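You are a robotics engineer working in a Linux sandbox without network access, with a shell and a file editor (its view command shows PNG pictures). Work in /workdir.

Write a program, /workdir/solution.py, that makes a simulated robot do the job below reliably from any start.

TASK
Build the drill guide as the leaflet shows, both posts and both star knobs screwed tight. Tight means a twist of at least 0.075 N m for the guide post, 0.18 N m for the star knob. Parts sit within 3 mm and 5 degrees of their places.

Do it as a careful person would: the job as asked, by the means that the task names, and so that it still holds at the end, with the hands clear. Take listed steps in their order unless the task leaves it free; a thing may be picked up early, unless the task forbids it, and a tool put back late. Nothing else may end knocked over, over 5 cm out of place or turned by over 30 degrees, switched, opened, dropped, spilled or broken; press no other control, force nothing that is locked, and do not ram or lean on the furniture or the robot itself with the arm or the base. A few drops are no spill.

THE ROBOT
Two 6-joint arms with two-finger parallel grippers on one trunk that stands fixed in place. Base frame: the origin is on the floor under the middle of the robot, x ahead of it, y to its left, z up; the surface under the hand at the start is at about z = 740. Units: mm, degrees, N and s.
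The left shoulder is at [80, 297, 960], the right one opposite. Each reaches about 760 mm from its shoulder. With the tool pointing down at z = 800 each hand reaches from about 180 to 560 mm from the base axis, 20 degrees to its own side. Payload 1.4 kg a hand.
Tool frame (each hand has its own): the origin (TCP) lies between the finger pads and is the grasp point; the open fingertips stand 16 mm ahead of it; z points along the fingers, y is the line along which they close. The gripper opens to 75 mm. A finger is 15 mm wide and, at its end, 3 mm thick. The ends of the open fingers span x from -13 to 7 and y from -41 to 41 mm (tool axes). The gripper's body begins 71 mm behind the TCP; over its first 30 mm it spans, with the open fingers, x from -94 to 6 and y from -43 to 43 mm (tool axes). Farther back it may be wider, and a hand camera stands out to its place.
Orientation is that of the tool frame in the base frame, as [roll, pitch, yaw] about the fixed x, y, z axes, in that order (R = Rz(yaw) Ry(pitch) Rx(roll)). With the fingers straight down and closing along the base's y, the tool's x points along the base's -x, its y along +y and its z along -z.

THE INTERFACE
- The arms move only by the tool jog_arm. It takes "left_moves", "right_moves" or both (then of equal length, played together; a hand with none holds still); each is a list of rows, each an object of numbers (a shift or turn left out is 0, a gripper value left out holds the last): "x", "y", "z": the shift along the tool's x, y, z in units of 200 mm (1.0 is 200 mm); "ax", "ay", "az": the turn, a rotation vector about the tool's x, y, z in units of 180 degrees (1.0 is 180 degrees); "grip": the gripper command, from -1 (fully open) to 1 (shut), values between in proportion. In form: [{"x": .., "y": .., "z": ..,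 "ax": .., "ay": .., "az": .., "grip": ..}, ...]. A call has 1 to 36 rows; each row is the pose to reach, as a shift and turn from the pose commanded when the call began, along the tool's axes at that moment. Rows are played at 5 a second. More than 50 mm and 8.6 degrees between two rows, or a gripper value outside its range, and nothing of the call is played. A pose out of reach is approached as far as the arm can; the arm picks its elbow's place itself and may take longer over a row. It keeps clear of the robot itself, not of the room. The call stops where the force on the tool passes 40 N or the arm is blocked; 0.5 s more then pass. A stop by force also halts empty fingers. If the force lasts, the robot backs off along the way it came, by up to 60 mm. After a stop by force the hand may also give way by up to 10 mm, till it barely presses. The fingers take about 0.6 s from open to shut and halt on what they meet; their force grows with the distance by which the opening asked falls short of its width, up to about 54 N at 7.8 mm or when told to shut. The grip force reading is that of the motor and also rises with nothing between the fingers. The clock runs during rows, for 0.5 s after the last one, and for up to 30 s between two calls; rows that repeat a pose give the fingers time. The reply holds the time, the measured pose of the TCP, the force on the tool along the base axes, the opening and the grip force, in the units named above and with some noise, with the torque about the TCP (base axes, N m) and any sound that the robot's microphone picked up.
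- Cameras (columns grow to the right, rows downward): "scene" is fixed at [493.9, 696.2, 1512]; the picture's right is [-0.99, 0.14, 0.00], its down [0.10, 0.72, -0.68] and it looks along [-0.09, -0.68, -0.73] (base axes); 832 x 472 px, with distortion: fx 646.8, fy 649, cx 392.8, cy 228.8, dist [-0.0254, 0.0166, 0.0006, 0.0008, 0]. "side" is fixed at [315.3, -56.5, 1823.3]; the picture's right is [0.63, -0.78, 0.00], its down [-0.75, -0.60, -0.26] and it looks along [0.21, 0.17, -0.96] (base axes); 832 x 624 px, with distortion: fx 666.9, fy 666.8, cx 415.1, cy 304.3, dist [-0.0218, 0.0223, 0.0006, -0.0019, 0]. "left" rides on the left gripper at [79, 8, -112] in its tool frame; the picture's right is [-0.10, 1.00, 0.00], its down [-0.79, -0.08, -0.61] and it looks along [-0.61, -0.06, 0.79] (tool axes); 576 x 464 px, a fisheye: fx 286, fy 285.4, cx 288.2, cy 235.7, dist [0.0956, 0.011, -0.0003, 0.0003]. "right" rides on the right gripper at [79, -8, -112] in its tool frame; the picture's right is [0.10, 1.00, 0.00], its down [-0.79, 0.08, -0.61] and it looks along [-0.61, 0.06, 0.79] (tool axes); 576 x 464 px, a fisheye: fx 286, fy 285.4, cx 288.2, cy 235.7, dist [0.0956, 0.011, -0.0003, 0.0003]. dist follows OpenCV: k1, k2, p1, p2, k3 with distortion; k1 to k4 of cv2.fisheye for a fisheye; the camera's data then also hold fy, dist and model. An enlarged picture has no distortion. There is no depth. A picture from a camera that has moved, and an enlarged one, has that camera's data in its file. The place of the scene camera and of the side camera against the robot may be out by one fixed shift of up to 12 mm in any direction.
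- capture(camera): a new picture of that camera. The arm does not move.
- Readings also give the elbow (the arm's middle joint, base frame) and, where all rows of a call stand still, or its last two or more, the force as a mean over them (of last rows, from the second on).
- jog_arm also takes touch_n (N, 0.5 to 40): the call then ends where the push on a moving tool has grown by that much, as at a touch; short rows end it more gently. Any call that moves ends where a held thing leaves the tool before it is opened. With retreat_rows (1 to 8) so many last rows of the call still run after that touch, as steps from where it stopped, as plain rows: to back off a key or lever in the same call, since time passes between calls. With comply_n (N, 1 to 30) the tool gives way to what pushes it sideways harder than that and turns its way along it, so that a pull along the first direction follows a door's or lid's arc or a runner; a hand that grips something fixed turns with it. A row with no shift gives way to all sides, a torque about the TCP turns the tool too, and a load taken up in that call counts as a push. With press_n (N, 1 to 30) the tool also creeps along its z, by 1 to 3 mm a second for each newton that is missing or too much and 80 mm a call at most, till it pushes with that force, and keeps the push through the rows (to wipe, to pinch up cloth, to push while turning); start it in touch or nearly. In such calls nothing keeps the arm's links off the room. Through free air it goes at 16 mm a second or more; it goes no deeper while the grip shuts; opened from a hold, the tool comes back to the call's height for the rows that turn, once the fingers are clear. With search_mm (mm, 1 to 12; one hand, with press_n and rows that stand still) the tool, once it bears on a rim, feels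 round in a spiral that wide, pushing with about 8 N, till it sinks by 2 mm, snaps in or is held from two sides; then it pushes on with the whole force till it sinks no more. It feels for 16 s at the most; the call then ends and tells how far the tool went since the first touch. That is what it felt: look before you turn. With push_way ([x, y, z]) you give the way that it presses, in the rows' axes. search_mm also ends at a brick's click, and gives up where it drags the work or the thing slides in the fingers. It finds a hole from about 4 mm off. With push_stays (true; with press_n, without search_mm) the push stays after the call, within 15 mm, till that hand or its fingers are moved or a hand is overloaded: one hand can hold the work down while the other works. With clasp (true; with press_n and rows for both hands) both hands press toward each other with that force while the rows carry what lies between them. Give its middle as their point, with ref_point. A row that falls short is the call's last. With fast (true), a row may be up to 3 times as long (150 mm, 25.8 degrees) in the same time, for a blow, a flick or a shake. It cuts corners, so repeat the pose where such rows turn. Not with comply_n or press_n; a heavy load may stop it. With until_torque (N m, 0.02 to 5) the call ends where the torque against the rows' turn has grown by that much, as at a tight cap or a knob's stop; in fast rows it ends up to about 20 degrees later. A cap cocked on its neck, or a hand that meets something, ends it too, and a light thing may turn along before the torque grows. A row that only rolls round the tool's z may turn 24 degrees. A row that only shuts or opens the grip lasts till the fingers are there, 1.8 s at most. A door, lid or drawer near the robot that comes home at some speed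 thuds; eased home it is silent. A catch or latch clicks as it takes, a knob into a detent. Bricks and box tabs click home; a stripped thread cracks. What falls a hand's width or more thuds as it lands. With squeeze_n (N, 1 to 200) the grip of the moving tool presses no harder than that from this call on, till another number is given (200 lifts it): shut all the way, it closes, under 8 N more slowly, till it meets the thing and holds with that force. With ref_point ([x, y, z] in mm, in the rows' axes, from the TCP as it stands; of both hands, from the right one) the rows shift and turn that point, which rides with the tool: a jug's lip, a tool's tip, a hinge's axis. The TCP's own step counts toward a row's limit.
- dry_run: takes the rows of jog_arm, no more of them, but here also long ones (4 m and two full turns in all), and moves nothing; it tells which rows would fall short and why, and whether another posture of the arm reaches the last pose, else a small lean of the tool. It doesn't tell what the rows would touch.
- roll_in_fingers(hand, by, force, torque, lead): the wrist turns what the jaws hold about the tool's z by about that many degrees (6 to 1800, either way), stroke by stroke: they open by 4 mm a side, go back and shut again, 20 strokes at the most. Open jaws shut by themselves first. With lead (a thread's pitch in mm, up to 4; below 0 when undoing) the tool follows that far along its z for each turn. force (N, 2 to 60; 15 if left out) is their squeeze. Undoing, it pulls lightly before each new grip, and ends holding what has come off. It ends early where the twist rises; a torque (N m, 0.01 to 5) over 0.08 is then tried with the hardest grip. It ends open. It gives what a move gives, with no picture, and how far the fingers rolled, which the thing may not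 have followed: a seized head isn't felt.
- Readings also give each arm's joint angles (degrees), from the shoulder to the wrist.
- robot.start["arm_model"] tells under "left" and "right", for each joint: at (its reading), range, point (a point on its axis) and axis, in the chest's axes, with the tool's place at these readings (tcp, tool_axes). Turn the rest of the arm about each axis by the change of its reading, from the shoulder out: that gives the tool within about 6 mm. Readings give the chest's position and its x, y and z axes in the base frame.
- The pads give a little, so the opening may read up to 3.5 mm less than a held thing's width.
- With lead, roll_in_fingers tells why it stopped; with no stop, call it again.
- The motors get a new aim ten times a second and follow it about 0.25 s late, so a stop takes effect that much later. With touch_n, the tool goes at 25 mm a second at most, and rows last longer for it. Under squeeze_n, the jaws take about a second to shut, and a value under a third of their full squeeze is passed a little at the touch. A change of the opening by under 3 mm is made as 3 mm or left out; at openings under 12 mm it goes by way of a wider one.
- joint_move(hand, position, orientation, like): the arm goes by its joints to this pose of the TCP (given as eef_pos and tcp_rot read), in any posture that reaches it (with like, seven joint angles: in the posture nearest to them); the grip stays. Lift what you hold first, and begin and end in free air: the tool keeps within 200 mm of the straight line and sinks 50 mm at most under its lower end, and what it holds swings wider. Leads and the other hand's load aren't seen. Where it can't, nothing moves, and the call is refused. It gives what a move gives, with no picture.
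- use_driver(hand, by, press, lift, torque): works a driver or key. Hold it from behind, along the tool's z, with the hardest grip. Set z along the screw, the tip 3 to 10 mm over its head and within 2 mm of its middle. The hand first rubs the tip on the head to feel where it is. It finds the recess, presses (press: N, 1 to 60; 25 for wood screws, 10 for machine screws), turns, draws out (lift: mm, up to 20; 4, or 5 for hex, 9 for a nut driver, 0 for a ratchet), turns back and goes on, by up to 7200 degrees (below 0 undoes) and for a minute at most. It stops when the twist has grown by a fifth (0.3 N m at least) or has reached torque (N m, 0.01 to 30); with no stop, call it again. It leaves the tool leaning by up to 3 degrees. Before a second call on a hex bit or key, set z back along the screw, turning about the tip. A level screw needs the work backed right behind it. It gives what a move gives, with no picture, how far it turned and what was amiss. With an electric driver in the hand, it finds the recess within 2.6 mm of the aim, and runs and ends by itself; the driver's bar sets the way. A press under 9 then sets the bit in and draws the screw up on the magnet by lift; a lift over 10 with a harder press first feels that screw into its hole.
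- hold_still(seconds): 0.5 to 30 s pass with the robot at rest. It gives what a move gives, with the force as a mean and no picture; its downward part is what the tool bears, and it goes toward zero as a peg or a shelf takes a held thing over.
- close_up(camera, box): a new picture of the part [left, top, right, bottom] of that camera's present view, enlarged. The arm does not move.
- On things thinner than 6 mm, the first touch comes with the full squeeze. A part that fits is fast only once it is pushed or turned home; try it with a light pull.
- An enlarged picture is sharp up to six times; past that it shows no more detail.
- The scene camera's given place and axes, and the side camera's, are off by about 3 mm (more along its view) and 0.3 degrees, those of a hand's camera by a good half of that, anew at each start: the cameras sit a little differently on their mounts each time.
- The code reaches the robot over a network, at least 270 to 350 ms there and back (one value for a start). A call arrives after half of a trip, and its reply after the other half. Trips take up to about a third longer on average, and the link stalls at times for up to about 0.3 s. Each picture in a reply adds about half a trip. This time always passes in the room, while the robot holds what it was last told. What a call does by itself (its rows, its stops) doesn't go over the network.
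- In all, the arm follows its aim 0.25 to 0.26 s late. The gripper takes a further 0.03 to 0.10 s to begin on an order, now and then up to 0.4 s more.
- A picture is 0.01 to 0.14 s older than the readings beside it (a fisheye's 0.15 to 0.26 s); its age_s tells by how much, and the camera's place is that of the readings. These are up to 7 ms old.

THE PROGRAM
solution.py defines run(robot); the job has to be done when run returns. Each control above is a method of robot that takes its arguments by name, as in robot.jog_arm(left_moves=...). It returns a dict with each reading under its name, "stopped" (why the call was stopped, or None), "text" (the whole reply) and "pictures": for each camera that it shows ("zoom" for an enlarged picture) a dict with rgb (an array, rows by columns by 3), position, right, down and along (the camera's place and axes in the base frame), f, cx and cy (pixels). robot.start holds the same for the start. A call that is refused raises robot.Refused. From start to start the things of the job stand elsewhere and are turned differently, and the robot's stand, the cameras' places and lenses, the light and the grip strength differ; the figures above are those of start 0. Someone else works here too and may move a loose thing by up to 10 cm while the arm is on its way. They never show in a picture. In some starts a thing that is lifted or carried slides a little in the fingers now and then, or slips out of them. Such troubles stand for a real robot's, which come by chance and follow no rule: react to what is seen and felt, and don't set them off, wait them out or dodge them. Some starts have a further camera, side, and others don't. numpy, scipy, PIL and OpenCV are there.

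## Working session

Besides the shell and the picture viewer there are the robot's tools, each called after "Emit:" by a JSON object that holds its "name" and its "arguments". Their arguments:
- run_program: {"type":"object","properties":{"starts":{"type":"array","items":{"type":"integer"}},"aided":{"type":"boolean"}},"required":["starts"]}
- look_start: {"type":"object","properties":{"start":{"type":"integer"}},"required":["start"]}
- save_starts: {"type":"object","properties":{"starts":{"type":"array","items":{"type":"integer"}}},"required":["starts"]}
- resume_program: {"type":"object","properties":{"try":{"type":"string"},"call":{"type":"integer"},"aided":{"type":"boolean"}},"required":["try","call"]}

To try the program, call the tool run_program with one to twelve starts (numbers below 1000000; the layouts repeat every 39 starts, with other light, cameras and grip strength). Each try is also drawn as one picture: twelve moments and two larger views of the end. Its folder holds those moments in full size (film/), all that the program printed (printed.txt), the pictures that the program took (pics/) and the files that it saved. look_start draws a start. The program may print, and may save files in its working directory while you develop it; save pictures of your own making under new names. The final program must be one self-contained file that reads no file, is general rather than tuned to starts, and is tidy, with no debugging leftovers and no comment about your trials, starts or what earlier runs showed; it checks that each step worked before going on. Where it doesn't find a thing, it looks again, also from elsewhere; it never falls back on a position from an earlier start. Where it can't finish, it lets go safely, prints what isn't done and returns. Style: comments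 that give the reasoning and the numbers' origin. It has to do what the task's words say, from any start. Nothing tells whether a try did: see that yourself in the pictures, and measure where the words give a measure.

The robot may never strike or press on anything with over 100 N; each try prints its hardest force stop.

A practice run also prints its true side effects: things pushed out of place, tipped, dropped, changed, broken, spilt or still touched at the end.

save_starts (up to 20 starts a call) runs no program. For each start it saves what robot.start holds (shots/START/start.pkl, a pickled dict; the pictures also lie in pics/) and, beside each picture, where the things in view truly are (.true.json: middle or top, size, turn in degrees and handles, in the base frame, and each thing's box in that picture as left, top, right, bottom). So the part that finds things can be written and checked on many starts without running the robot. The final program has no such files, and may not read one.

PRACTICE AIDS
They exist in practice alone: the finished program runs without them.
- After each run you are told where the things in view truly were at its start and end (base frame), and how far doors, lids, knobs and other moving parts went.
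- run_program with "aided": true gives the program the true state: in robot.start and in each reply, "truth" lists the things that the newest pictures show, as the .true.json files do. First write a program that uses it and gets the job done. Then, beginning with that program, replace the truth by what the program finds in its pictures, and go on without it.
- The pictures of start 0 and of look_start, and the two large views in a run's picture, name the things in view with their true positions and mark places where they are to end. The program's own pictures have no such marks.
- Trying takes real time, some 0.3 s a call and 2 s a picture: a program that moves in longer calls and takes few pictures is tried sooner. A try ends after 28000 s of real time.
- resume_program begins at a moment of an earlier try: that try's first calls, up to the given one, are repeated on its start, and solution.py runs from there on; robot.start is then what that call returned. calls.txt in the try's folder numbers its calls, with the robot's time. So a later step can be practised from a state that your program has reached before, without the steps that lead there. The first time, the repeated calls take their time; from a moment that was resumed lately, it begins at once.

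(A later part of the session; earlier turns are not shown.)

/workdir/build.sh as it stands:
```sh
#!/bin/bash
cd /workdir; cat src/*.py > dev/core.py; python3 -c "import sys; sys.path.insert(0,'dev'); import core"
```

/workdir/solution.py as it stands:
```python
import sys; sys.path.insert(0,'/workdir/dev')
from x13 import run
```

```bash
cd /workdir; cp -r src src_v10; ./build.sh; python3 final.py; awk 'length>120{print FILENAME": "FNR": "length}' solution.py; sed -n 1,440p solution.py
```

```text
2579 lines; longest 129 over120: 9
solution.py: 435: 121
solution.py: 1228: 122
solution.py: 1460: 121
solution.py: 1518: 124
solution.py: 1520: 129
solution.py: 1875: 128
solution.py: 1883: 122
solution.py: 2250: 128
solution.py: 2500: 122
"""Builds the drill guide: insert, bush, two posts, two seats, two springs, carriage, yoke, two knobs.

The arms' readings are off by more than the parts' play, so everything is done by the two hand
cameras. Each part has a model of its edges, which is fitted to the pictures. One Kalman filter
holds the poses of all parts together with the errors of both arms and cameras; so the gap between
a held part and its hole is known much better than the place of either.

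Each step takes a part, lines it up from two sides, lowers it with a light push, lets go and looks
whether it has settled. Posts and knobs are then turned until the fingers slip on them. A part that
was moved or has slipped out is sought again, and the step begins anew.

Units are mm, degrees, N and N m; poses are 4 x 4 matrices in the robot's base frame.
"""
import collections
import contextlib
import functools
import itertools

import cv2
import numpy as np
from scipy.ndimage import gaussian_filter1d
from scipy.sparse.csgraph import dijkstra
from scipy.spatial import ConvexHull
from scipy.spatial.transform import Rotation

cv2.setNumThreads(1)

TABLE = 740.0       # height of the table top, from the task
UP = np.array([0.0, 0.0, 1.0])
DEG = np.pi / 180
TIP = np.array([0.0, 0.0, 12.0])    # the middle of the fingertips' pads, in the tool frame


# ---------------------------------------------------------------------------------------------
# Rigid poses: 4 x 4 matrices, in mm
# ---------------------------------------------------------------------------------------------

def pose(R=None, p=(0, 0, 0)):
    T = np.eye(4)
    if R is not None:
        T[:3, :3] = R
    T[:3, 3] = p
    return T


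def shift(x=0.0, y=0.0, z=0.0):
    return pose(None, (x, y, z))


def inv(T):
    return pose(T[:3, :3].T, -T[:3, :3].T @ T[:3, 3])


def apply(T, points):
    return np.asarray(points, float) @ T[:3, :3].T + T[:3, 3]


def rot(vector):
    return cv2.Rodrigues(np.array(vector, float))[0]


def rotvec(R):
    return Rotation.from_matrix(R[:3, :3]).as_rotvec()


def spun(degrees):
    return pose(rot(UP * degrees * DEG))


def step(six):
    """The pose reached by shifting and turning (a rotation vector) at the same time."""
    half = rot(np.divide(six[3:], 2))
    return pose(half @ half, half @ six[:3])


def difference(A, B):
    """Shift and rotation vector, in world axes, that take pose A to pose B."""
    return np.r_[B[:3, 3] - A[:3, 3], rotvec(B[:3, :3] @ A[:3, :3].T)]


def separation(A, B):
    """How far two poses are apart, with a degree counted as a millimetre."""
    change = difference(A, B)
    return np.hypot(norm(change[:3]), norm(change[3:]) / DEG)


def moved(T, six):
    """The inverse of difference()."""
    return pose(rot(six[3:]) @ T[:3, :3], T[:3, 3] + six[:3])


def adjoint(T):
    """Carries a small motion (shift, turn) from the frame T to the frame that T is given in."""
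    A = np.zeros((6, 6))
    A[:3, :3] = A[3:, 3:] = T[:3, :3]
    A[:3, 3:] = np.cross(T[:3, 3], T[:3, :3].T).T
    return A


def norm(v):
    return np.linalg.norm(v, axis=-1)


def unit(v):
    return v / (norm(v)[..., None] + 1e-12)


def cross(a, b):
    return np.array([a[1] * b[2] - a[2] * b[1], a[2] * b[0] - a[0] * b[2], a[0] * b[1] - a[1] * b[0]])


def angle_about(axis, a, b):
    """The turn about the axis, in radians, from direction a to direction b."""
    return np.arctan2(axis @ cross(a, b), a @ b - (a @ axis) * (b @ axis))


def heading(v):
    return np.arctan2(v[1], v[0]) / DEG


def lean(T):
    """Degrees between the frame's z and the vertical."""
    return np.arccos(np.clip(T[2, 2], -1, 1)) / DEG


def tool_pose(point, azimuth, tilt):
    """Fingers closing level, tilted from straight down towards the azimuth (degrees)."""
    return shift(*point) @ spun(azimuth) @ pose(rot([0, (180 - tilt) * DEG, 0]))


# ---------------------------------------------------------------------------------------------
# Shapes: edges to match in pictures, and solids that hide things or stand in the way
# ---------------------------------------------------------------------------------------------

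class Shape:
    """Made of upright tubes and convex hulls. Each edge has a trust: the rims that touch the
    table merge with their own shadow and show 1 to 2 mm too wide, so they count little."""

    def __init__(self, colour=None, period=0):
        self.colour = colour
        self.period = period    # degrees after which it looks the same again; 0 for round things
        self.finest = np.inf    # pixels per mm beyond which its texture spoils its outline
        self.raised = 0.0       # mm that it seems to lie higher than it does
        self.curves, self.walls, self.tubes, self.hulls = [], [], [], []
        self.skin = np.zeros((0, 3))

    def curve(self, points, trust=1.0):
        points = np.array(points, float)
        run = np.r_[0, np.cumsum(norm(np.diff(points, axis=0)))]
        self.curves.append((points, run, trust))
        return self

    def circle(self, r, z, x=0.0, trust=1.0):
        a = np.linspace(0, 2 * np.pi, 73)
        return self.curve(np.c_[x + r * np.cos(a), r * np.sin(a), z + 0 * a], trust)

    def tube(self, r, z0, z1, x=0.0, bore=0.0, outline=True):
        self.tubes.append((x, r, bore, z0, z1))
        if outline:
            self.walls.append((x, r, z0, z1))
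        a = np.linspace(0, 2 * np.pi, max(8, int(r)), endpoint=False)
        for z in np.linspace(z0, z1, 2 + int((z1 - z0) / 7)):
            self.skin = np.r_[self.skin, np.c_[x + r * np.cos(a), r * np.sin(a), z + 0 * a]]
        return self

    def hull(self, corners, spacing=7.0):
        corners = np.array(corners, float)
        hull = ConvexHull(corners)
        self.hulls.append(np.unique(hull.equations.round(6), axis=0))
        points = [corners]
        for a, b, c in corners[hull.simplices]:
            n = 1 + int(max(norm(b - a), norm(c - a), norm(c - b)) / spacing)
            points.append([a + (b - a) * i / n + (c - a) * j / n
                           for i in range(n + 1) for j in range(n + 1 - i)])
        points = np.vstack(points)
        first = np.unique(np.round(points / spacing), axis=0, return_index=True)[1]
        self.skin = np.r_[self.skin, corners, points[first]]
        return self

    def box(self, xs, ys, zs, spacing=7.0):
        return self.hull([(x, y, z) for x in xs for y in ys for z in zs], spacing)

    def resting(self, point, azimuth, tilt):
        """Its pose on the table, with its middle over the point, tilted about its x axis."""
        T = spun(azimuth) @ pose(rot([tilt * DEG, 0, 0]))
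        return shift(*(point[:2] - apply(T, self.bounds[0])[:2]), TABLE - apply(T, self.skin)[:, 2].min()) @ T

    def coloured(self):
        """The part of the skin that has the shape's colour."""
        return self.skin

    def bounds(self):
        """The middle of the box round the shape, its half sizes, and half its diagonal."""
        low, high = self.skin.min(0), self.skin.max(0)
        return (low + high) / 2, (high - low) / 2, norm(high - low) / 2

    def edges(self, eye, spacing):
        """Points on the edges that an eye sees, with the edge's direction and trust at each."""
        curves = list(self.curves)
        for x, r, z0, z1 in self.walls:
            far = np.hypot(eye[0] - x, eye[1])
            if far > 1.05 * r:
                for a in np.arctan2(eye[1], eye[0] - x) + np.array([-1, 1]) * np.arccos(r / far):
                    ends = np.array([(x + r * np.cos(a), r * np.sin(a), z) for z in (z0, z1)])
                    curves.append((ends, np.array([0, z1 - z0]), 1.0))
        found = []
        for points, run, trust in curves:
            n = max(2, int(run[-1] / spacing))
            at = (np.arange(n) + 0.5) * run[-1] / n
            i = np.searchsorted(run, at) - 1
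            way = unit(points[i + 1] - points[i])
            found.append(np.c_[points[i] + way * (at - run[i])[:, None], way, np.full(n, trust)])
        found = np.vstack(found)
        found = found[~self.hides(found[:, :3], eye, -0.15)]
        return found[:, :3], found[:, 3:6], found[:, 6]

    def hides(self, points, eye, grow):
        """Which points the solids, grown by that much, hide from the eye."""
        far = norm(eye - points)
        way = unit(eye - points) + 1e-9
        flat = way[:, 0] ** 2 + way[:, 1] ** 2
        hidden = np.zeros(len(points), bool)

        def through_disc(x, r):
            mid = ((x - points[:, 0]) * way[:, 0] - points[:, 1] * way[:, 1]) / flat
            outside = ((points[:, 0] - x) ** 2 + points[:, 1] ** 2 - r * r) / flat
            half = np.sqrt(np.maximum(mid * mid - outside, 0))
            return mid - half, mid + half

        for x, r, bore, z0, z1 in self.tubes:
            low, high = ((z - points[:, 2]) / way[:, 2] for z in (z0 - grow, z1 + grow))
            a, b = through_disc(x, r + grow)
            a = np.maximum(np.maximum(np.minimum(low, high), a), 0)
            b = np.minimum(np.minimum(np.maximum(low, high), b), far)
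            length = b - a
            if bore > max(grow, 0):
                c, d = through_disc(x, bore - grow)
                length -= np.maximum(np.minimum(b, d) - np.maximum(a, c), 0)
            hidden |= length > 0.05
        for planes in self.hulls:
            rate = way @ planes[:, :3].T + 1e-12
            at = (grow - points @ planes[:, :3].T - planes[:, 3]) / rate
            enter = np.where(rate < 0, at, 0).max(1).clip(0)
            hidden |= np.minimum(np.where(rate > 0, at, np.inf).min(1), far) - enter > 0.05
        return hidden

    def distance(self, points):
        """The distance of each point from the solids; below zero inside."""
        least = np.full(len(points), np.inf)
        for x, r, bore, z0, z1 in self.tubes:
            out = np.hypot(points[:, 0] - x, points[:, 1])
            out = np.maximum(out - r, bore - out if bore else -r)
            up = np.maximum(points[:, 2] - z1, z0 - points[:, 2])
            both = np.where((out > 0) & (up > 0), np.hypot(out, up), np.maximum(out, up))
            least = np.minimum(least, both)
        for planes in self.hulls:
            least = np.minimum(least, (points @ planes[:, :3].T + planes[:, 3]).max(1))
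        return least


def clearance(solids, others, enough):
    """The least distance between two lists of (shape, pose), up to enough."""
    least = enough
    for b, B in others:
        middle, half, radius = b.bounds
        back = inv(B)
        for a, A in solids:
            T = back @ A
            if norm(apply(T, a.bounds[0]) - middle) < a.bounds[2] + radius + least:
                points = apply(T, a.skin)
                points = points[(np.abs(points - middle) < half + max(least, 1)).all(1)]
                if len(points):
                    least = min(least, b.distance(points).min())
    return least


# The parts' measures below were taken from enlarged pictures. Each origin is the middle of the
# part's underside, and x runs along the line of the two posts.
POST_X = 60.0       # from the middle of the base to each post
PLATE = 9.6         # the thickness of the base
BOSS_TOP = 26.0
POCKET_FLOOR = 5.0
POST_LENGTH = 181.0
POST_FOOT = 14.0    # the threaded end that goes into the boss
POST_SHOULDER = 153.6


def base_shape():
    s = Shape("teal", 180)
    for z, trust in ((PLATE, 1.0), (0.0, 0.05)):
        for k in (-1, 1):
            s.curve([(85 * k, -37, z), (85 * k, 37, z)], trust)
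            s.curve([(-67, 54.9 * k, z), (67, 54.9 * k, z)], trust)
    s.hull([(x * i, y * j, z) for x, y in ((84.8, 38), (79, 49), (68, 54.7))
            for i in (-1, 1) for j in (-1, 1) for z in (0, 9.5)], 12)
    for x in (-POST_X, POST_X):
        s.tube(12.95, 10, BOSS_TOP, x, bore=6.5).circle(12.95, BOSS_TOP - 0.2, x)
        s.circle(12.95, 10, x, 0.2).circle(6.5, BOSS_TOP, x).circle(5.3, BOSS_TOP - 1.2, x)
    s.tube(28.85, 10, 16, bore=23.9).circle(28.85, 15.8).circle(28.85, 10, 0, 0.2)
    return s.circle(23.9, 16).circle(22.45, 14.6)


def ring_shape(colour, r, height, mouth, bore, bevel):
    """The bore is chamfered on top, and the outer rim may be below."""
    s = Shape(colour).tube(r, 0, height, bore=mouth)
    s.circle(r - 0.15, height - 0.15).circle(r - 0.1, bevel, trust=0.05).circle(r - bevel, 0, trust=0.05)
    return s.circle(mouth, height).circle(bore, height - mouth + bore).circle(bore, 0)


def bush_shape():
    s = Shape("steel").tube(9.4, 20, 32).tube(6, 0, 20)
    return s.circle(9.2, 31.8).circle(9.4, 20, trust=0.3).circle(3.4, 32).circle(5.7, 0.3)


def post_shape(k=1.0):
    """With its widths scaled by k."""
    s = Shape("steel").tube(6 * k, POST_FOOT, POST_SHOULDER - 1).tube(4.9 * k, 0.5, POST_FOOT)
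    s.tube(2.95 * k, POST_SHOULDER, POST_LENGTH - 0.5).circle(2.7 * k, POST_LENGTH - 0.3)
    s.circle(6 * k, POST_SHOULDER - 1).circle(5 * k, POST_SHOULDER)
    return s.circle(6 * k, POST_FOOT).circle(4.6 * k, 0.3)


def sheen_shape():
    """A lying post mirrors the table on its flanks, and is grey only where it mirrors the room. By the
    law of reflection, that strip looks like a post 0.7 times as wide and 0.4 radii higher."""
    s = post_shape(0.7)
    s.finest, s.raised = 1.1, 2.3
    return s


def spring_shape():
    s = Shape("steel").tube(9.5, 0, 55, bore=7.5)
    s.finest = 1.3      # the coils blur into a grey tube
    return s.circle(9.5, 54.5).circle(7.5, 54.5, trust=0.3).circle(9.5, 0.5, trust=0.05)


def carriage_shape():
    s = Shape("teal", 180).box((-50, 50), (-8.6, 8.6), (52, 76.7))
    s.tube(17.6, 47.7, 81).circle(17.6, 81).circle(17.6, 47.7, trust=0.3)
    for k in (-1, 1):
        x = k * POST_X
        s.tube(13.35, 48, 81, x, bore=6.45)
        s.circle(13.35, 81, x).circle(6.45, 81, x).circle(13.35, 48, x, 0.05).circle(6.45, 48, x)
        for y in (-8.6, 8.6):
            for z in (52, 76.7):
                s.curve([(19 * k, y, z), (46 * k, y, z)])
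    s.coloured = s.skin
    # The chuck with its cone, and the collar on top.
    a = np.arange(30, 391, 60) * DEG
    ring = np.c_[np.cos(a), np.sin(a), 0 * a]
    s.tube(17, 16.3, 47.7).circle(13.7, 14.2).circle(3, 0).hull(np.r_[3 * ring, 13.7 * ring + 14.2 * UP])
    s.tube(11, 81, 83, outline=False).circle(11, 83)
    # The hexagonal drive shank: 10 mm across its flats, with two corners on the y axis.
    top = 5.75 * ring + 104 * UP
    for corner in top[:6]:
        s.curve([corner, corner - 21 * UP], 0.3)
    return s.curve(top, 0.3).hull(np.r_[top, top - 21 * UP])


def yoke_shape():
    s = Shape("red", 180).tube(35.85, 0, 16, bore=25.9)
    s.circle(35.85, 15.8).circle(25.9, 15.8)
    s.circle(35.85, 0.2, trust=0.05).circle(25.9, 0.2, trust=0.05)
    for k in (-1, 1):
        x = k * POST_X
        s.tube(12.45, 0, 16, x, bore=3.45).box((32 * k, 52 * k), (-9.3, 9.3), (0, 15.4))
        s.circle(12.45, 15.8, x).circle(3.45, 15.8, x).circle(12.45, 0.2, x, 0.05)
        for y in (-9.3, 9.3):
            s.curve([(36 * k, y, 15.4), (50 * k, y, 15.4)])
            s.curve([(36 * k, y, 0.2), (50 * k, y, 0.2)], 0.05)
    return s


def knob_shape():
    s = Shape("black", 60).tube(8.5, 0, 9).circle(8.5, 0.2, trust=0.05).circle(3.2, 20)
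    a = np.arange(0, 361, 5) * DEG
    r = 13.4 + 1.33 * np.cos(6 * a)
    for z, scale in ((9.0, 1.0), (18.5, 1.0), (20.0, 0.89)):
        s.curve(np.c_[scale * r * np.cos(a), scale * r * np.sin(a), z + 0 * a])
    s.tube(11.9, 9, 19.8, outline=False)
    return s.hull([(13.4 * np.cos(b), 13.4 * np.sin(b), z) for b in a[:-1:12] for z in (9, 18.5)])


def rack_shape():
    """The wooden block with the posts and the bush in it."""
    s = Shape("wood", 360).box((-95, 95), (-40, 40), (0, 34), 12)
    for z, trust in ((34, 1.0), (0, 0.05)):
        s.curve([(-95, -40, z), (95, -40, z), (95, 40, z), (-95, 40, z), (-95, -40, z)], trust)
    return s


def rest_shape():
    """The wooden stand under the carriage; only in the way, never looked for."""
    s = Shape().box((-80, 80), (-32, 32), (0, 8), 12)
    return s.box((-76, -44), (-21, 21), (8, 62), 12).box((44, 76), (-21, 21), (8, 62), 12)


def finger_shape(side):
    """One finger, in the tool frame, with its pad at y = 0."""
    def mirrored(points):
        return np.array(points, float) * [1, side, 1]

    s = Shape()
    s.hull(mirrored([(6, 0, 16), (6, 2.6, 16), (-6.6, 0, 15), (-6.6, 2.6, 15),
                     (6, 1, -11.5), (6, 7.7, -11.5), (-29, 0.6, -11.5), (-29, 7.7, -11.5)]), 3.5)
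    s.hull(mirrored([(6, 1, -11.5), (6, 7.7, -11.5), (-29, 0.6, -11.5), (-29, 7.7, -11.5),
                     (-62, 2, -47), (-62, 22, -47), (6, 2, -47), (6, 22, -47)]))
    s.hull(mirrored([(-62, 2, -47), (-62, 22, -47), (6, 2, -47), (6, 22, -47)]
                    + [(x, y, z) for x in (6, -102) for y in (3, 28) for z in (-60, -76)]))
    # Its outline against the table, as the hand's own camera sees it.
    for ends in ([(3.2, 0, 15.6), (-5.5, -0.1, 14.7)], [(-9.4, 0, 11.4), (-29.3, 0.6, -12.1)],
                 [(6, 3, 14.1), (5.9, 7.15, -8.8)], [(5.9, 8.65, -14), (6.1, 17.55, -35.8)],
                 [(5.3, 0.95, 16), (5.7, 1.7, 16.1)]):
        s.curve(mirrored(ends))
    return s


def gripper_shape():
    """The gripper's body and motor."""
    s = Shape().box((-100, 9), (-46, 46), (-100, -71)).tube(30, -200, -100, -44)
    s.box((-100, 6), (-30, 30), (-71, -59))     # the fingers' racks
    return s.box((-98, -70), (-20, 20), (-122, -100))


SHAPES = {
    "base": base_shape(), "insert": ring_shape("orange", 22, 24, 7.8, 6.4, 1.2), "bush": bush_shape(),
    "post": post_shape(), "seat": ring_shape("yellow", 13, 14, 7.7, 6.7, 0.15), "spring": spring_shape(),
    "sheen": sheen_shape(), "carriage": carriage_shape(), "yoke": yoke_shape(), "knob": knob_shape(),
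    "rack": rack_shape(), "rest": rest_shape(), "gripper": gripper_shape(),
    "finger+": finger_shape(1), "finger-": finger_shape(-1),
    # A tilted cube on a bar; wide enough for either hand, as the two sit to opposite sides.
    "camera": Shape().box((-14, 75), (-16, 16), (-128, -114))
                     .hull([(x, y, z) for x, z in ((87, -105), (70, -118), (101, -122), (84, -136)) for y in (-21, 21)]),
    # The wrist's two motors, in the frame of the last joint's housing.
    "wrist": Shape().box((-148, -70), (-32, 32), (-230, -148), 10)
                    .box((-110, -10), (-42, 42), (-285, -200), 10),
    "forearm": Shape().tube(45, -30, 270),
    # The robot's own platform and mast, in the chest's frame, and the foot of an arm under its shoulder.
```

```bash
cd /workdir; sed -n 441,1060p solution.py | head -c 29500
```

```text
    "trunk": Shape().box((-150, 172), (-445, 445), (-220, -96), 300).tube(50, -96, 500, -38),
    "foot": Shape().tube(60, -60, 75),
}


# ---------------------------------------------------------------------------------------------
# Pictures
# ---------------------------------------------------------------------------------------------

class Lens:
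    """Turns points in a camera's frame into pixels and back."""

    def __init__(self, picture):
        self.height, self.width = picture["rgb"].shape[:2]
        self.f = np.array([picture["f"], picture.get("fy", picture["f"])])
        self.centre = np.array([picture["cx"], picture["cy"]])
        self.fisheye = picture.get("model") == "fisheye"
        self.k = picture.get("dist")

    def stretch(self, angle):
        return np.polyval(np.r_[self.k[::-1], 1], angle * angle)

    def project(self, points):
        if self.fisheye:
            out = np.hypot(points[:, 0], points[:, 1]) + 1e-9
            angle = np.arctan2(out, points[:, 2])
            flat = points[:, :2] * (angle * self.stretch(angle) / out)[:, None]
        else:
            flat = points[:, :2] / np.maximum(points[:, 2:], 1e-3)
        return flat * self.f + self.centre

    def rays(self, pixels):
        flat = (np.array(pixels, float) - self.centre) / self.f
        if not self.fisheye:
            return unit(np.c_[flat, np.ones(len(flat))])
        angle = out = norm(flat) + 1e-9
        for _ in range(12):
            angle = out / self.stretch(angle)
        return np.c_[flat * (np.sin(angle) / out)[:, None], np.cos(angle)]

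    def within(self, pixels, border=4):
        return ((pixels > border) & (pixels < [self.width - border, self.height - border])).all(1)


def camera_pose(picture):
    u, _, v = np.linalg.svd(np.array([picture["right"], picture["down"], picture["along"]]).T)
    return pose(u @ v, picture["position"])


def chest_pose(readings):
    return pose(np.array(readings["chest axes"]).T, readings["chest position"])


class View(Lens):
    """A picture from a hand's camera, prepared for finding edges and colours in it."""

    WAYS = 12   # edge directions told apart
    # The parts' tints, as log(red / green) and log(blue / green) less those of the table. Taken
    # against the table, they depend little on the light and the camera's colour cast.
    TINTS = {"teal": (-0.64, 0.29), "red": (0.69, 0.14), "orange": (0.36, -0.35), "yellow": (0.0, -0.58)}

    def __init__(self, picture, arm):
        super().__init__(picture)
        self.arm = arm
        self.rgb = picture["rgb"]
        self.image = cv2.GaussianBlur(self.rgb.astype(np.float32), (0, 0), 0.7)
        # The logarithm gives an edge in the gripper's shadow the same strength as one in light.
        self.log = np.log(cv2.GaussianBlur(self.image, (0, 0), 1.0) + 12)
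        self.slopes = [cv2.Sobel(self.log, -1, *order) / 8 for order in ((1, 0), (0, 1))]
        self.maps = {}
        self.tint = self.log[..., [0, 2]] - self.log[..., [1]]

    def reduced(self, factor, hues_only):
        """The same view with fewer pixels; with hues only, it has neither shadows nor highlights."""
        rgb = np.exp(self.log - self.log.mean(2, keepdims=True)) ** 4 * 60 if hues_only else self.rgb
        rgb = cv2.resize(rgb, None, fx=factor, fy=factor, interpolation=cv2.INTER_AREA)
        (f, fy), (cx, cy) = self.f * factor, (self.centre + 0.5) * factor - 0.5
        model = "fisheye" if self.fisheye else None
        return View({"rgb": rgb, "f": f, "fy": fy, "cx": cx, "cy": cy, "dist": self.k, "model": model}, self.arm)

    def on_level(self, pixels, z):
        """Where the rays of these pixels reach that height; far away if they never do."""
        camera = self.arm.camera.pose
        rays = self.rays(pixels) @ camera[:3, :3].T
        return camera[:3, 3] + rays * ((z - camera[2, 3]) / np.minimum(rays[:, 2], -0.01))[:, None]

    def pixels_of(self, points):
        return self.project(apply(inv(self.arm.camera.pose), points))

    def painted(self, colour):
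        """Which pixels have that colour. Black plastic and steel both show as small dark grey spots;
        steel may also mirror the ceiling, and then is only bluer than the wood round it."""
        tint = self.tint - self.arm.table_tint
        if colour not in self.TINTS:
            size = int(55 * self.f[0] / (self.arm.camera.pose[2, 3] - TABLE))     # 55 mm on the table
            patch = np.ones((size, size), np.uint8)
            spots = cv2.morphologyEx(self.log.mean(2), cv2.MORPH_BLACKHAT, patch) > 0.35
            if colour == "steel":
                spots |= cv2.morphologyEx(tint[..., 1].clip(0), cv2.MORPH_TOPHAT, patch) > 0.13
            return spots & (tint[..., 1] > 0) & (np.abs(tint[..., 0]) < 0.25)
        tints = np.array(list(self.TINTS.values()))
        along = tint @ unit(tints).T
        i = list(self.TINTS).index(colour)
        return (along.argmax(2) == i) & (along[..., i] > 0.5 * norm(tints[i]))

    def edge_map(self, way):
        """From 0 to 1: how clearly an edge with this normal passes each pixel."""
        if way not in self.maps:
            c, s = np.cos(way * np.pi / self.WAYS), np.sin(way * np.pi / self.WAYS)
            gx, gy = self.slopes
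            across, along = gx * c + gy * s, gy * c - gx * s
            clear = (np.sqrt(np.einsum("ijk,ijk->ij", across, across))
                     - np.sqrt(np.einsum("ijk,ijk->ij", along, along))).clip(0).astype(np.float32)
            self.maps[way] = cv2.GaussianBlur(clear / (clear + 0.04), (0, 0), 1.5)
        return self.maps[way]

    def match(self, pixels, normals, reach):
        """The mean edge strength under an outline, for every shift of it up to reach pixels."""
        total = np.zeros((2 * reach + 1, 2 * reach + 1), np.float32)
        ways = np.round(np.arctan2(normals[:, 1], normals[:, 0]) / np.pi * self.WAYS).astype(int)
        for (x, y), way in zip(np.round(pixels).astype(int) - reach, ways % self.WAYS):
            patch = self.edge_map(way)[max(y, 0):max(y + 2 * reach + 1, 0),
                                       max(x, 0):max(x + 2 * reach + 1, 0)]
            top, left = max(-y, 0), max(-x, 0)
            total[top:top + patch.shape[0], left:left + patch.shape[1]] += patch
        return total / len(pixels)

    def nearest_edges(self, pixels, normals, reach):
        """For each point, the offset along its normal to the likeliest edge, and its clarity."""
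        steps = np.arange(-reach - 2, reach + 3)
        sideways = normals[:, ::-1] * [-1, 1]
        profiles = []
        for aside in (-1.5, 0, 1.5):
            grid = (pixels + aside * sideways)[:, None] + steps[:, None] * normals[:, None]
            profiles.append(cv2.remap(self.image, grid.astype(np.float32), None, cv2.INTER_LINEAR,
                                      borderMode=cv2.BORDER_REPLICATE))
        mean = sum(profiles) / 3
        slope = norm(mean[:, 2:] - mean[:, :-2]) / 2
        before, here, after = slope[:, :-2], slope[:, 1:-1], slope[:, 2:]
        curve = np.minimum(before - 2 * here + after, -1e-6)
        offset = steps[2:-2] + np.clip(0.5 * (before - after) / curve, -0.5, 0.5)
        # An edge that crosses the profile at a slant belongs to something else.
        slant = norm(profiles[2] - profiles[0])[:, 2:-2] / 3
        strength = (here - slant).clip(0) * (here >= before) * (here > after)
        strength /= strength + 1.0 + 0.01 * norm(mean[:, 2:-2])
        best = (np.sqrt(here) * strength * np.exp(-0.5 * (offset / (0.6 * reach)) ** 2)).argmax(1)
        rows = np.arange(len(pixels))
        return offset[rows, best], strength[rows, best]


# ---------------------------------------------------------------------------------------------
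# What the robot believes: one Kalman filter over the arms' errors and the places of all things
# ---------------------------------------------------------------------------------------------

class Belief:
    """The covariance of all estimates. Each owner keeps its own mean and takes corrections."""

    def __init__(self):
        self.cov = np.zeros((0, 0))
        self.rows = {}

    def reset(self, owner, sigma):
        """Gives the owner's estimate these errors, unrelated to any other. Sigma is a vector, or
        a matrix with one independent error in each column."""
        if owner not in self.rows:
            self.rows[owner] = slice(len(self.cov), len(self.cov) + len(sigma))
            self.cov = np.pad(self.cov, (0, len(sigma)))
        rows = self.rows[owner]
        self.cov[rows] = self.cov[:, rows] = 0
        self.loosen(owner, sigma)

    def saved(self):
        return self.cov.copy(), dict(self.rows), [dict(vars(owner)) for owner in self.rows]

    def restore(self, saved):
        self.cov, self.rows, states = saved
        for owner, state in zip(self.rows, states):
            vars(owner).update(state)

    @contextlib.contextmanager
    def trial(self):
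        """Whatever is learnt or added within this is forgotten again."""
        saved = self.saved()
        yield
        self.restore(saved)

    def forget(self, owner):
        gone = self.rows.pop(owner)
        self.cov = np.delete(np.delete(self.cov, gone, 0), gone, 1)
        size = gone.stop - gone.start
        for other, rows in self.rows.items():
            if rows.start > gone.start:
                self.rows[other] = slice(rows.start - size, rows.stop - size)

    def loosen(self, owner, sigma):
        rows = self.rows[owner]
        sigma = np.diag(sigma) if np.ndim(sigma) == 1 else sigma
        self.cov[rows, rows] += sigma @ sigma.T

    def observe(self, H, miss, sigma):
        """Takes in one measurement that lies by miss from its estimate, and changes by H with the unknowns."""
        gain = self.cov @ H / (H @ self.cov @ H + sigma ** 2)
        self.cov = self.cov - np.outer(gain, H @ self.cov)
        self.correct(gain * miss)

    def correct(self, change):
        for owner, rows in self.rows.items():
            if change[rows].any():
                owner.correct(change[rows])


class Frame:
    """An uncertain pose that rides on a parent: an arm, another frame, or the room (None)."""

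    def __init__(self, belief, parent, local, sigma):
        self.belief = belief
        self.put(parent, local, sigma)

    def put(self, parent, local, sigma):
        self.parent, self.local = parent, local
        self.belief.reset(self, sigma)

    def correct(self, change):
        self.local = self.local @ step(change)

    @property
    def pose(self):
        return self.local if self.parent is None else self.parent.pose @ self.local

    def hand_over(self, parent):
        """From now on it rides on this parent; what is known of its place stays the same."""
        local = self.pose if parent is None else inv(parent.pose) @ self.pose
        change = np.eye(len(self.belief.cov))
        change[self.belief.rows[self]] = self.sway()
        if parent is not None:
            change[self.belief.rows[self]] -= adjoint(inv(local)) @ parent.sway()
        self.belief.cov = change @ self.belief.cov @ change.T
        self.parent, self.local = parent, local

    def sway(self):
        """How the frame moves, in its own axes, with each of the filter's unknowns."""
        if self.parent is None:
            J = np.zeros((6, len(self.belief.cov)))
        else:
            J = adjoint(inv(self.local)) @ self.parent.sway()
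        J[:, self.belief.rows[self]] += np.eye(6)
        return J


def spread(across, up, tilt, yaw):
    """The six errors of a frame, from mm and degrees."""
    return np.array([across, across, up, tilt * DEG, tilt * DEG, yaw * DEG])


class Thing(Frame):
    def __init__(self, belief, kind, parent, local, sigma):
        super().__init__(belief, parent, local, sigma)
        self.kind = kind
        self.support = 0.0      # the share of its edges that the last look found
        self.missed = False     # it should have shown well in the last look, and did not
        self.proof = 0.0        # its best support so far; each look that misses it takes some away
        self.fitted = False     # it is built into the guide
        self.eye = None         # where the camera was that last showed it

    @property
    def shape(self):
        return SHAPES[self.kind]

    @property
    def middle(self):
        return apply(self.pose, self.shape.bounds[0])

    @property
    def bottom(self):
        return apply(self.pose, self.shape.skin)[:, 2].min()

    @property
    def lies(self):
        return self.parent is None and abs(lean(self.pose) - 90) < 45

    @property
    def end_for_end(self):
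        heights = self.shape.coloured[:, 2]
        return self.pose @ shift(z=heights.min() + heights.max()) @ pose(rot([np.pi, 0, 0]))

    @property
    def root(self):
        """The thing itself, or what it stands in."""
        return self.parent.root if isinstance(self.parent, Thing) else self

    def loosen(self, sigma):
        """Adds errors that are meant in the room's axes, about the thing's middle."""
        self.belief.loosen(self, adjoint(inv(self.pose) @ shift(*self.middle)) * sigma)

    def doubt(self, mm):
        """It may have gone about that far: over the table, or in the plane of the fingers' pads."""
        root = self.root
        if root.parent is None:
            root.loosen(spread(mm, 0, 0, 0.6 * mm * (root.shape.period > 0 or lean(root.pose) > 10)))
            if root.kind == "rack" and self.kind == "post":     # it stands loosely in its hole
                self.belief.loosen(self, spread(0, 0, 1, 0))
        else:
            sigma = np.r_[mm, 0.15, mm, np.array([0.3, 1.7 * mm, 0.6]) * DEG]
            self.belief.loosen(root, adjoint(inv(root.local) @ shift(*TIP)) * sigma)
            self.belief.loosen(root, spread(0, 0, 0, mm * bool(root.shape.period)))


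class Kinematics:
    """The arm's six joints, from the model that the robot gives."""

    JOINTS = [0, 1, 3, 4, 5, 6]     # the third of the seven readings belongs to no joint
    LEAST_BEND = 15 * DEG           # with a straighter elbow the arm can't be steered

    def __init__(self, model, chest):
        def column(name):
            return np.array(model[name], float)[self.JOINTS]

        self.axes = unit(column("axis")) @ chest[:3, :3].T
        self.points = apply(chest, column("point"))
        self.rest, self.limits = column("at") * DEG, column("range") * DEG
        u, _, v = np.linalg.svd(np.array(model["tool_axes"]).T)
        self.tool = chest @ pose(u @ v, model["tcp"])
        self.shoulder = self.points[0]
        # The last two axes meet in a point that lies in the plane of the arm.
        self.wrist = self.points[5] + self.axes[5] * ((self.points[4] - self.points[5]) @ self.axes[5])

    def forward(self, q):
        """The tool's pose, and each joint's axis and a point on it."""
        R, p = np.eye(3), np.zeros(3)
        axes, points = np.empty((6, 3)), np.empty((6, 3))
        for i in range(6):
            axes[i], points[i] = R @ self.axes[i], R @ self.points[i] + p
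            R = R @ rot(self.axes[i] * (q[i] - self.rest[i]))
            p = points[i] - R @ self.points[i]
        return pose(R, p) @ self.tool, axes, points

    @staticmethod
    def jacobian(T, axes, points):
        return np.r_[np.cross(axes, T[:3, 3] - points).T, axes.T]

    def bend(self, q):
        """How far the elbow is from straight."""
        upper, fore = self.points[2] - self.points[1], self.points[3] - self.points[2]
        return q[2] - self.rest[2] + angle_about(self.axes[1], upper, fore)

    def swing_for(self, goal):
        """The first joint's turn from its rest for a pose of the tool."""
        wrist = apply(goal @ inv(self.tool), self.wrist)
        return angle_about(self.axes[0], self.wrist - self.shoulder, wrist - self.shoulder)

    def solve(self, goal):
        """The joint angles for a pose of the tool, elbow up; None if it is too far. The limits are
        not looked at."""
        def turned(axis, angle, point):
            return shift(*point) @ pose(rot(axis * angle)) @ shift(*-point)

        axes, points, wrist = self.axes, self.points, self.wrist
        motion, swing = goal @ inv(self.tool), self.swing_for(goal)
        motion = turned(axes[0], -swing, points[0]) @ motion
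        last = motion[:3, :3] @ axes[5]
        pitch = angle_about(axes[1], axes[5], last)
        hand = rot(axes[1] * pitch)
        yaw = angle_about(hand @ axes[4], hand @ axes[5], last)
        roll = angle_about(last, rot(hand @ axes[4] * yaw) @ hand @ axes[1], motion[:3, :3] @ axes[1])
        upper, fore = points[2] - points[1], points[3] - points[2]
        span = apply(motion, wrist) + hand @ (points[3] - wrist) - points[1]
        bend = (span @ span - upper @ upper - fore @ fore) / (2 * norm(upper) * norm(fore))
        if abs(bend) > np.cos(self.LEAST_BEND):
            return None
        elbow = np.arccos(bend) - angle_about(axes[1], upper, fore)
        lift = angle_about(axes[1], upper + rot(axes[1] * elbow) @ fore, span)
        q = self.rest + [swing, lift, elbow, pitch - lift - elbow, yaw, roll]
        middle = self.limits.mean(1)
        return middle + (q - middle + np.pi) % (2 * np.pi) - np.pi


class Limb(Kinematics):
    """Where an arm's tool truly is. The readings come from the motors, and the tool lies some
    degrees from them. The difference is made up of these errors, which the filter learns."""

    ERRORS = np.r_[
        np.array([0.4, 0.5, 0.5, 3.0, 2.0, 2.3]) * DEG,     # the joints' zeros
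        np.full(6, 0.2) * DEG,                              # what changes from posture to posture
        np.full(6, 0.4) * DEG,                              # per radian of each joint
        np.full(4, 0.15) * DEG,                             # sag per 100 mm of the load's lever
        3, 3, 3, 0.8 * DEG, 0.8 * DEG, 0.8 * DEG,           # the arm's foot
        1, 1, 2, 0.4 * DEG, 0.4 * DEG, 0.4 * DEG]           # the tool on its flange
    LOCAL, FOOT, ANGLES = slice(6, 12), slice(22, 25), np.r_[0:6, 12:22, 25:28]
    # No weight holds the first joint to one side of its gear, so the arm stays behind by this much
    # whichever way the motor turns. Pictures show it as 2.7 mm from side to side, 500 mm out.
    BACKLASH = 0.155 * DEG
    kind = "arm"

    def __init__(self, belief, side, start):
        super().__init__(start["arm_model"][side], chest_pose(start))
        self.belief, self.side = belief, side
        self.errors = np.zeros(len(self.ERRORS))
        # The arm is trued at its home: there, whatever its angles, the fingertips are where they are read.
        home = self.effects(self.solve(tool_pose((380, self.shoulder[1], 850), 0, 0)))[:3]
        sigma = np.diag(self.ERRORS)
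        sigma[self.FOOT, self.ANGLES] = -np.linalg.solve(home[:, self.FOOT], (home * self.ERRORS)[:, self.ANGLES])
        belief.reset(self, sigma)
        self.q = self.swing = None
        self.behind = 0.0       # where the arm stands in the backlash
        self.take(start)
        self.lens = Lens(start["pictures"][side])
        self.mount = inv(self.read) @ camera_pose(start["pictures"][side])
        # The given place of the camera is off by about 1.5 mm, more along its view, and 0.2 degrees.
        self.camera = Frame(belief, self, self.mount, spread(1.2, 2.8, 0.2, 0.2))
        self.table_tint = None

    def take(self, reply):
        """Takes in the readings of a reply."""
        turn = Rotation.from_euler("xyz", reply[self.side + "_tcp_rot"], degrees=True)
        self.read = pose(turn.as_matrix(), reply[self.side + "_eef_pos"])
        self.gap = reply[self.side + "_finger_gap"]
        self.force = np.array(reply.get(self.side + "_mean force", reply[self.side + "_wrist_force"]))
        q = np.array(reply[self.side + "_joint angles"])[self.JOINTS] * DEG
        swing = self.swing_for(self.read)
        if self.q is not None:
            self.behind = np.clip(self.behind + self.swing - swing, -self.BACKLASH, self.BACKLASH)
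            # What was learnt about this posture alone fades over some 60 degrees of a joint.
            keep = np.ones(len(self.errors))
            keep[self.LOCAL] = np.exp(-np.abs(q - self.q) / (60 * DEG))
            rows = self.belief.rows[self]
            self.errors *= keep
            self.belief.cov[rows] *= keep[:, None]
            self.belief.cov[:, rows] *= keep
            self.belief.loosen(self, self.ERRORS * np.sqrt(1 - keep ** 2))
        self.q, self.swing = q, swing
        self.effect = self.effects_at(self.read)

    def jolt(self, swung):
        """A move that swung the first joint that far may have left the joints elsewhere in their play."""
        sigma = np.zeros(len(self.ERRORS))
        sigma[self.LOCAL] = 0.025 * DEG
        sigma[self.LOCAL.start] = np.clip(0.3 * abs(swung), 0.045 * DEG, 0.1 * DEG)
        self.belief.loosen(self, sigma)

    def effects(self, q):
        """How each error moves the tool in this posture, in the tool's axes."""
        T, axes, points = self.forward(q)
        back = np.kron(np.eye(2), T[:3, :3].T)
        joints = back @ self.jacobian(T, axes, points)
        masses = np.array([points[2], points[3], (points[3] + T[:3, 3]) / 2])
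        beyond = np.array([masses.mean(0), masses[1:].mean(0), masses[2], masses[2]])
        levers = -np.cross(axes[1:5], UP) * (beyond - points[1:5]) / 100
        usual = np.array([30, 30, 85, 50, 90, 0]) * DEG
        return np.c_[joints, joints, joints * (q - usual), joints[:, 1:5] * levers.sum(1),
                     adjoint(inv(T) @ shift(*self.shoulder)), np.eye(6)]

    def effects_at(self, read):
        q = self.solve(read)
        return self.effects(self.q if q is None else q)

    def correct(self, change):
        self.errors = self.errors + change

    @property
    def pose(self):
        return self.read @ step(self.effect @ self.errors + self.effect[:, 0] * self.behind)

    def sway(self):
        J = np.zeros((6, len(self.belief.cov)))
        J[:, self.belief.rows[self]] = self.effect
        return J


def hidden(points, eye, solids, grow=0.6):
    """Which of the points the solids, a list of (shape, pose), hide from the eye."""
    result = np.zeros(len(points), bool)
    if len(points):
        middle = points.mean(0)
        size, way = norm(points - middle).max(), unit(eye - middle)
        for shape, where in solids:
            off = apply(where, shape.bounds[0]) - middle
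            if norm(off - way * np.clip(off @ way, 0, norm(eye - middle))) < size + shape.bounds[2]:
                back = inv(where)
                result |= shape.hides(apply(back, points), apply(back, eye), grow)
    return result


class Fit:
    """Matches one thing's edges in one view, and corrects the filter by what it finds."""

    def __init__(self, view, thing, blockers):
        self.original, self.view, self.thing = view, view, thing
        self.belief, self.camera = thing.belief, view.arm.camera
        self.blockers = blockers    # gives the shapes, with their poses, that may hide the thing
        self.limit = 110            # pixels; it is sought no farther than this from its believed place
        sheen = thing.kind == "post" and thing.lies
        self.shape = SHAPES["sheen"] if sheen else thing.shape
        factor = min(self.shape.finest * norm(thing.middle - self.camera.pose[:3, 3]) / view.f[0], 1)
        if factor < 0.83 or sheen:
            self.view = view.reduced(factor, sheen)
            self.limit *= factor

    def outline(self, offset=np.eye(4), spacing=3.0):
        """The pixels, normals and trust of the visible edges, and how each pixel moves with the thing."""
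        world = shift(z=self.shape.raised) @ self.thing.pose
        T = inv(self.camera.pose) @ world
        self.scale = self.view.f[0] / norm(apply(T, self.shape.bounds[0]))
        eye = self.camera.pose[:3, 3]
        points, ways, trust = self.shape.edges(apply(inv(world @ offset), eye), max(spacing / self.scale, 0.7))
        points, ways = apply(offset, points), ways @ offset[:3, :3].T
        seen = apply(T, points)[:, 2] > 20
        seen &= ~hidden(apply(world, points), eye, self.blockers())
        points, ways, trust = points[seen], ways[seen], trust[seen]
        pixels = self.view.project(apply(T, points))
        slopes = np.stack([(self.view.project(apply(T, points + 0.01 * axis)) - pixels) / 0.01
                           for axis in np.eye(3)], 2)
        along = unit(np.einsum("nij,nj->ni", slopes, ways))
        motion = np.concatenate([slopes, np.cross(points[:, None], slopes)], 2)
        if isinstance(self.thing.parent, Limb):
            trust = np.where(trust < 0.1, 0.7, trust)       # in the air it has no shadow
        elif lean(world) > 45:      # fallen over, it touches the table elsewhere
            trust = np.where(apply(world, points)[:, 2] < TABLE + 2, 0.05, np.where(trust < 0.1, 1, trust))
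        return pixels, along[:, ::-1] * [1, -1], trust, motion

    def sway(self):
        """How the thing moves against the camera with each of the filter's unknowns."""
        return self.thing.sway() - adjoint(inv(self.thing.pose) @ self.camera.pose) @ self.camera.sway()

    def solve(self, J, offsets, weights, robust):
        """One step of the iterated filter, from offsets that the pixels show along the rows of J."""
        H = self.sway()
        cross = self.belief.cov @ H.T
        prior = H @ cross
        offsets = offsets + J @ H @ self.change
        fitted = H @ self.change
        for _ in range(4):
            misses = offsets - J @ fitted
            w = weights / (1 + (misses / robust) ** 2) ** 2
            A = J.T @ (J * w[:, None])
            gain = np.linalg.inv(np.eye(6) + A @ prior)
            pull = gain @ J.T @ (w * offsets)
            fitted = prior @ pull
        self.belief.correct(cross @ pull - self.change)
        self.change, self.surprise = cross @ pull, np.sqrt(max(pull @ prior @ pull, 0))
        self.gained = cross @ gain @ A @ cross.T
        return offsets - J @ fitted

    def open_turns(self):
        """The axes about which the filter is unsure of the thing by over 4 degrees, as rows for
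        solve(), and a list of angles to try about them, each with the motion that it makes."""
        H = self.sway()
        cov = H @ self.belief.cov @ H.T
        axes = np.eye(6)[3:6 if self.thing.shape.period else 5]
        variances, ways = np.linalg.eigh(axes @ cov @ axes.T)
        wide = variances > (4 * DEG) ** 2
        axes, variances = ways.T[wide] @ axes, variances[wide]
        counts = np.minimum(2 * np.sqrt(variances) / DEG, (self.thing.shape.period or 180) / 2) // 5
        grid = itertools.product(*(np.arange(-n, n + 1) * 5 * DEG for n in counts))
        return axes, [(np.array(angles), cov @ axes.T @ (angles / variances)) for angles in grid]

    def place(self, limit, axes, turns):
        """Slides the outline, with each of the turns, over the picture as far as the filter is
        unsure, and takes the best match. False if the thing is out of sight."""
        pixels, normals, _, motion = self.outline(spacing=5)
        if self.view.within(pixels).sum() < 10:
            return False
        G = motion.mean(0) @ self.sway()
        unsure = G @ self.belief.cov @ G.T + 4 * np.eye(2)
        reach = int(min(3.5 * np.sqrt(np.linalg.eigvalsh(unsure)[1]), limit))
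        grid = np.stack(np.meshgrid(*[np.arange(-reach, reach + 1)] * 2), 2) + G @ self.change
        likely = np.exp(-0.012 * np.einsum("ijk,kl,ijl->ij", grid, np.linalg.inv(unsure), grid))
        best = -1, None, None
        for angles, change in turns:
            outline = self.outline(step(change), 5)[:2] if change.any() else (pixels, normals)
            if len(outline[0]) > 0.5 * len(pixels):
                score = self.view.match(*outline, reach) * likely
                if score.max() > best[0]:
                    row, column = np.unravel_index(score.argmax(), score.shape)
                    best = score.max(), angles, np.array([column, row]) - reach
        _, angles, slide = best
        firm = np.full(len(axes), DEG ** -2)
        if angles.any():
            self.solve(axes, angles, firm, np.inf)
            motion = self.outline(spacing=5)[3]
        if len(motion):
            self.solve(np.r_[motion.mean(0), axes], np.r_[slide, 0 * angles], np.r_[1, 1, firm], np.inf)
        return True

    def run(self):
        """Finds the thing near its believed pose and sets support: the share of its edges seen."""
        self.change = np.zeros(len(self.belief.cov))
        self.support, self.count, self.surprise = 0.0, 0, 0.0
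        axes, turns = self.open_turns()
        if not self.place(self.limit, axes, turns) or not self.place(12, axes, [turns[len(turns) // 2]]):
            return self
        for reach in (7, 5, 4, 3, 3, 2, 2):
            pixels, normals, trust, motion = self.outline()
            inside = self.view.within(pixels)
            if inside.sum() < 12:
                self.support = 0.0
                return self
            normals, trust = normals[inside], trust[inside]
            offsets, clarity = self.view.nearest_edges(pixels[inside], normals, reach)
            # Neighbouring points err alike, so all of them count as 30 at the most.
            error = np.hypot(0.3, 0.12 * self.scale) * max(1, reach / 4)
            weights = trust * clarity * min(0.4, 30 / trust.sum()) / error ** 2
            near = max(0.35 * reach, 0.3 * self.sca
```

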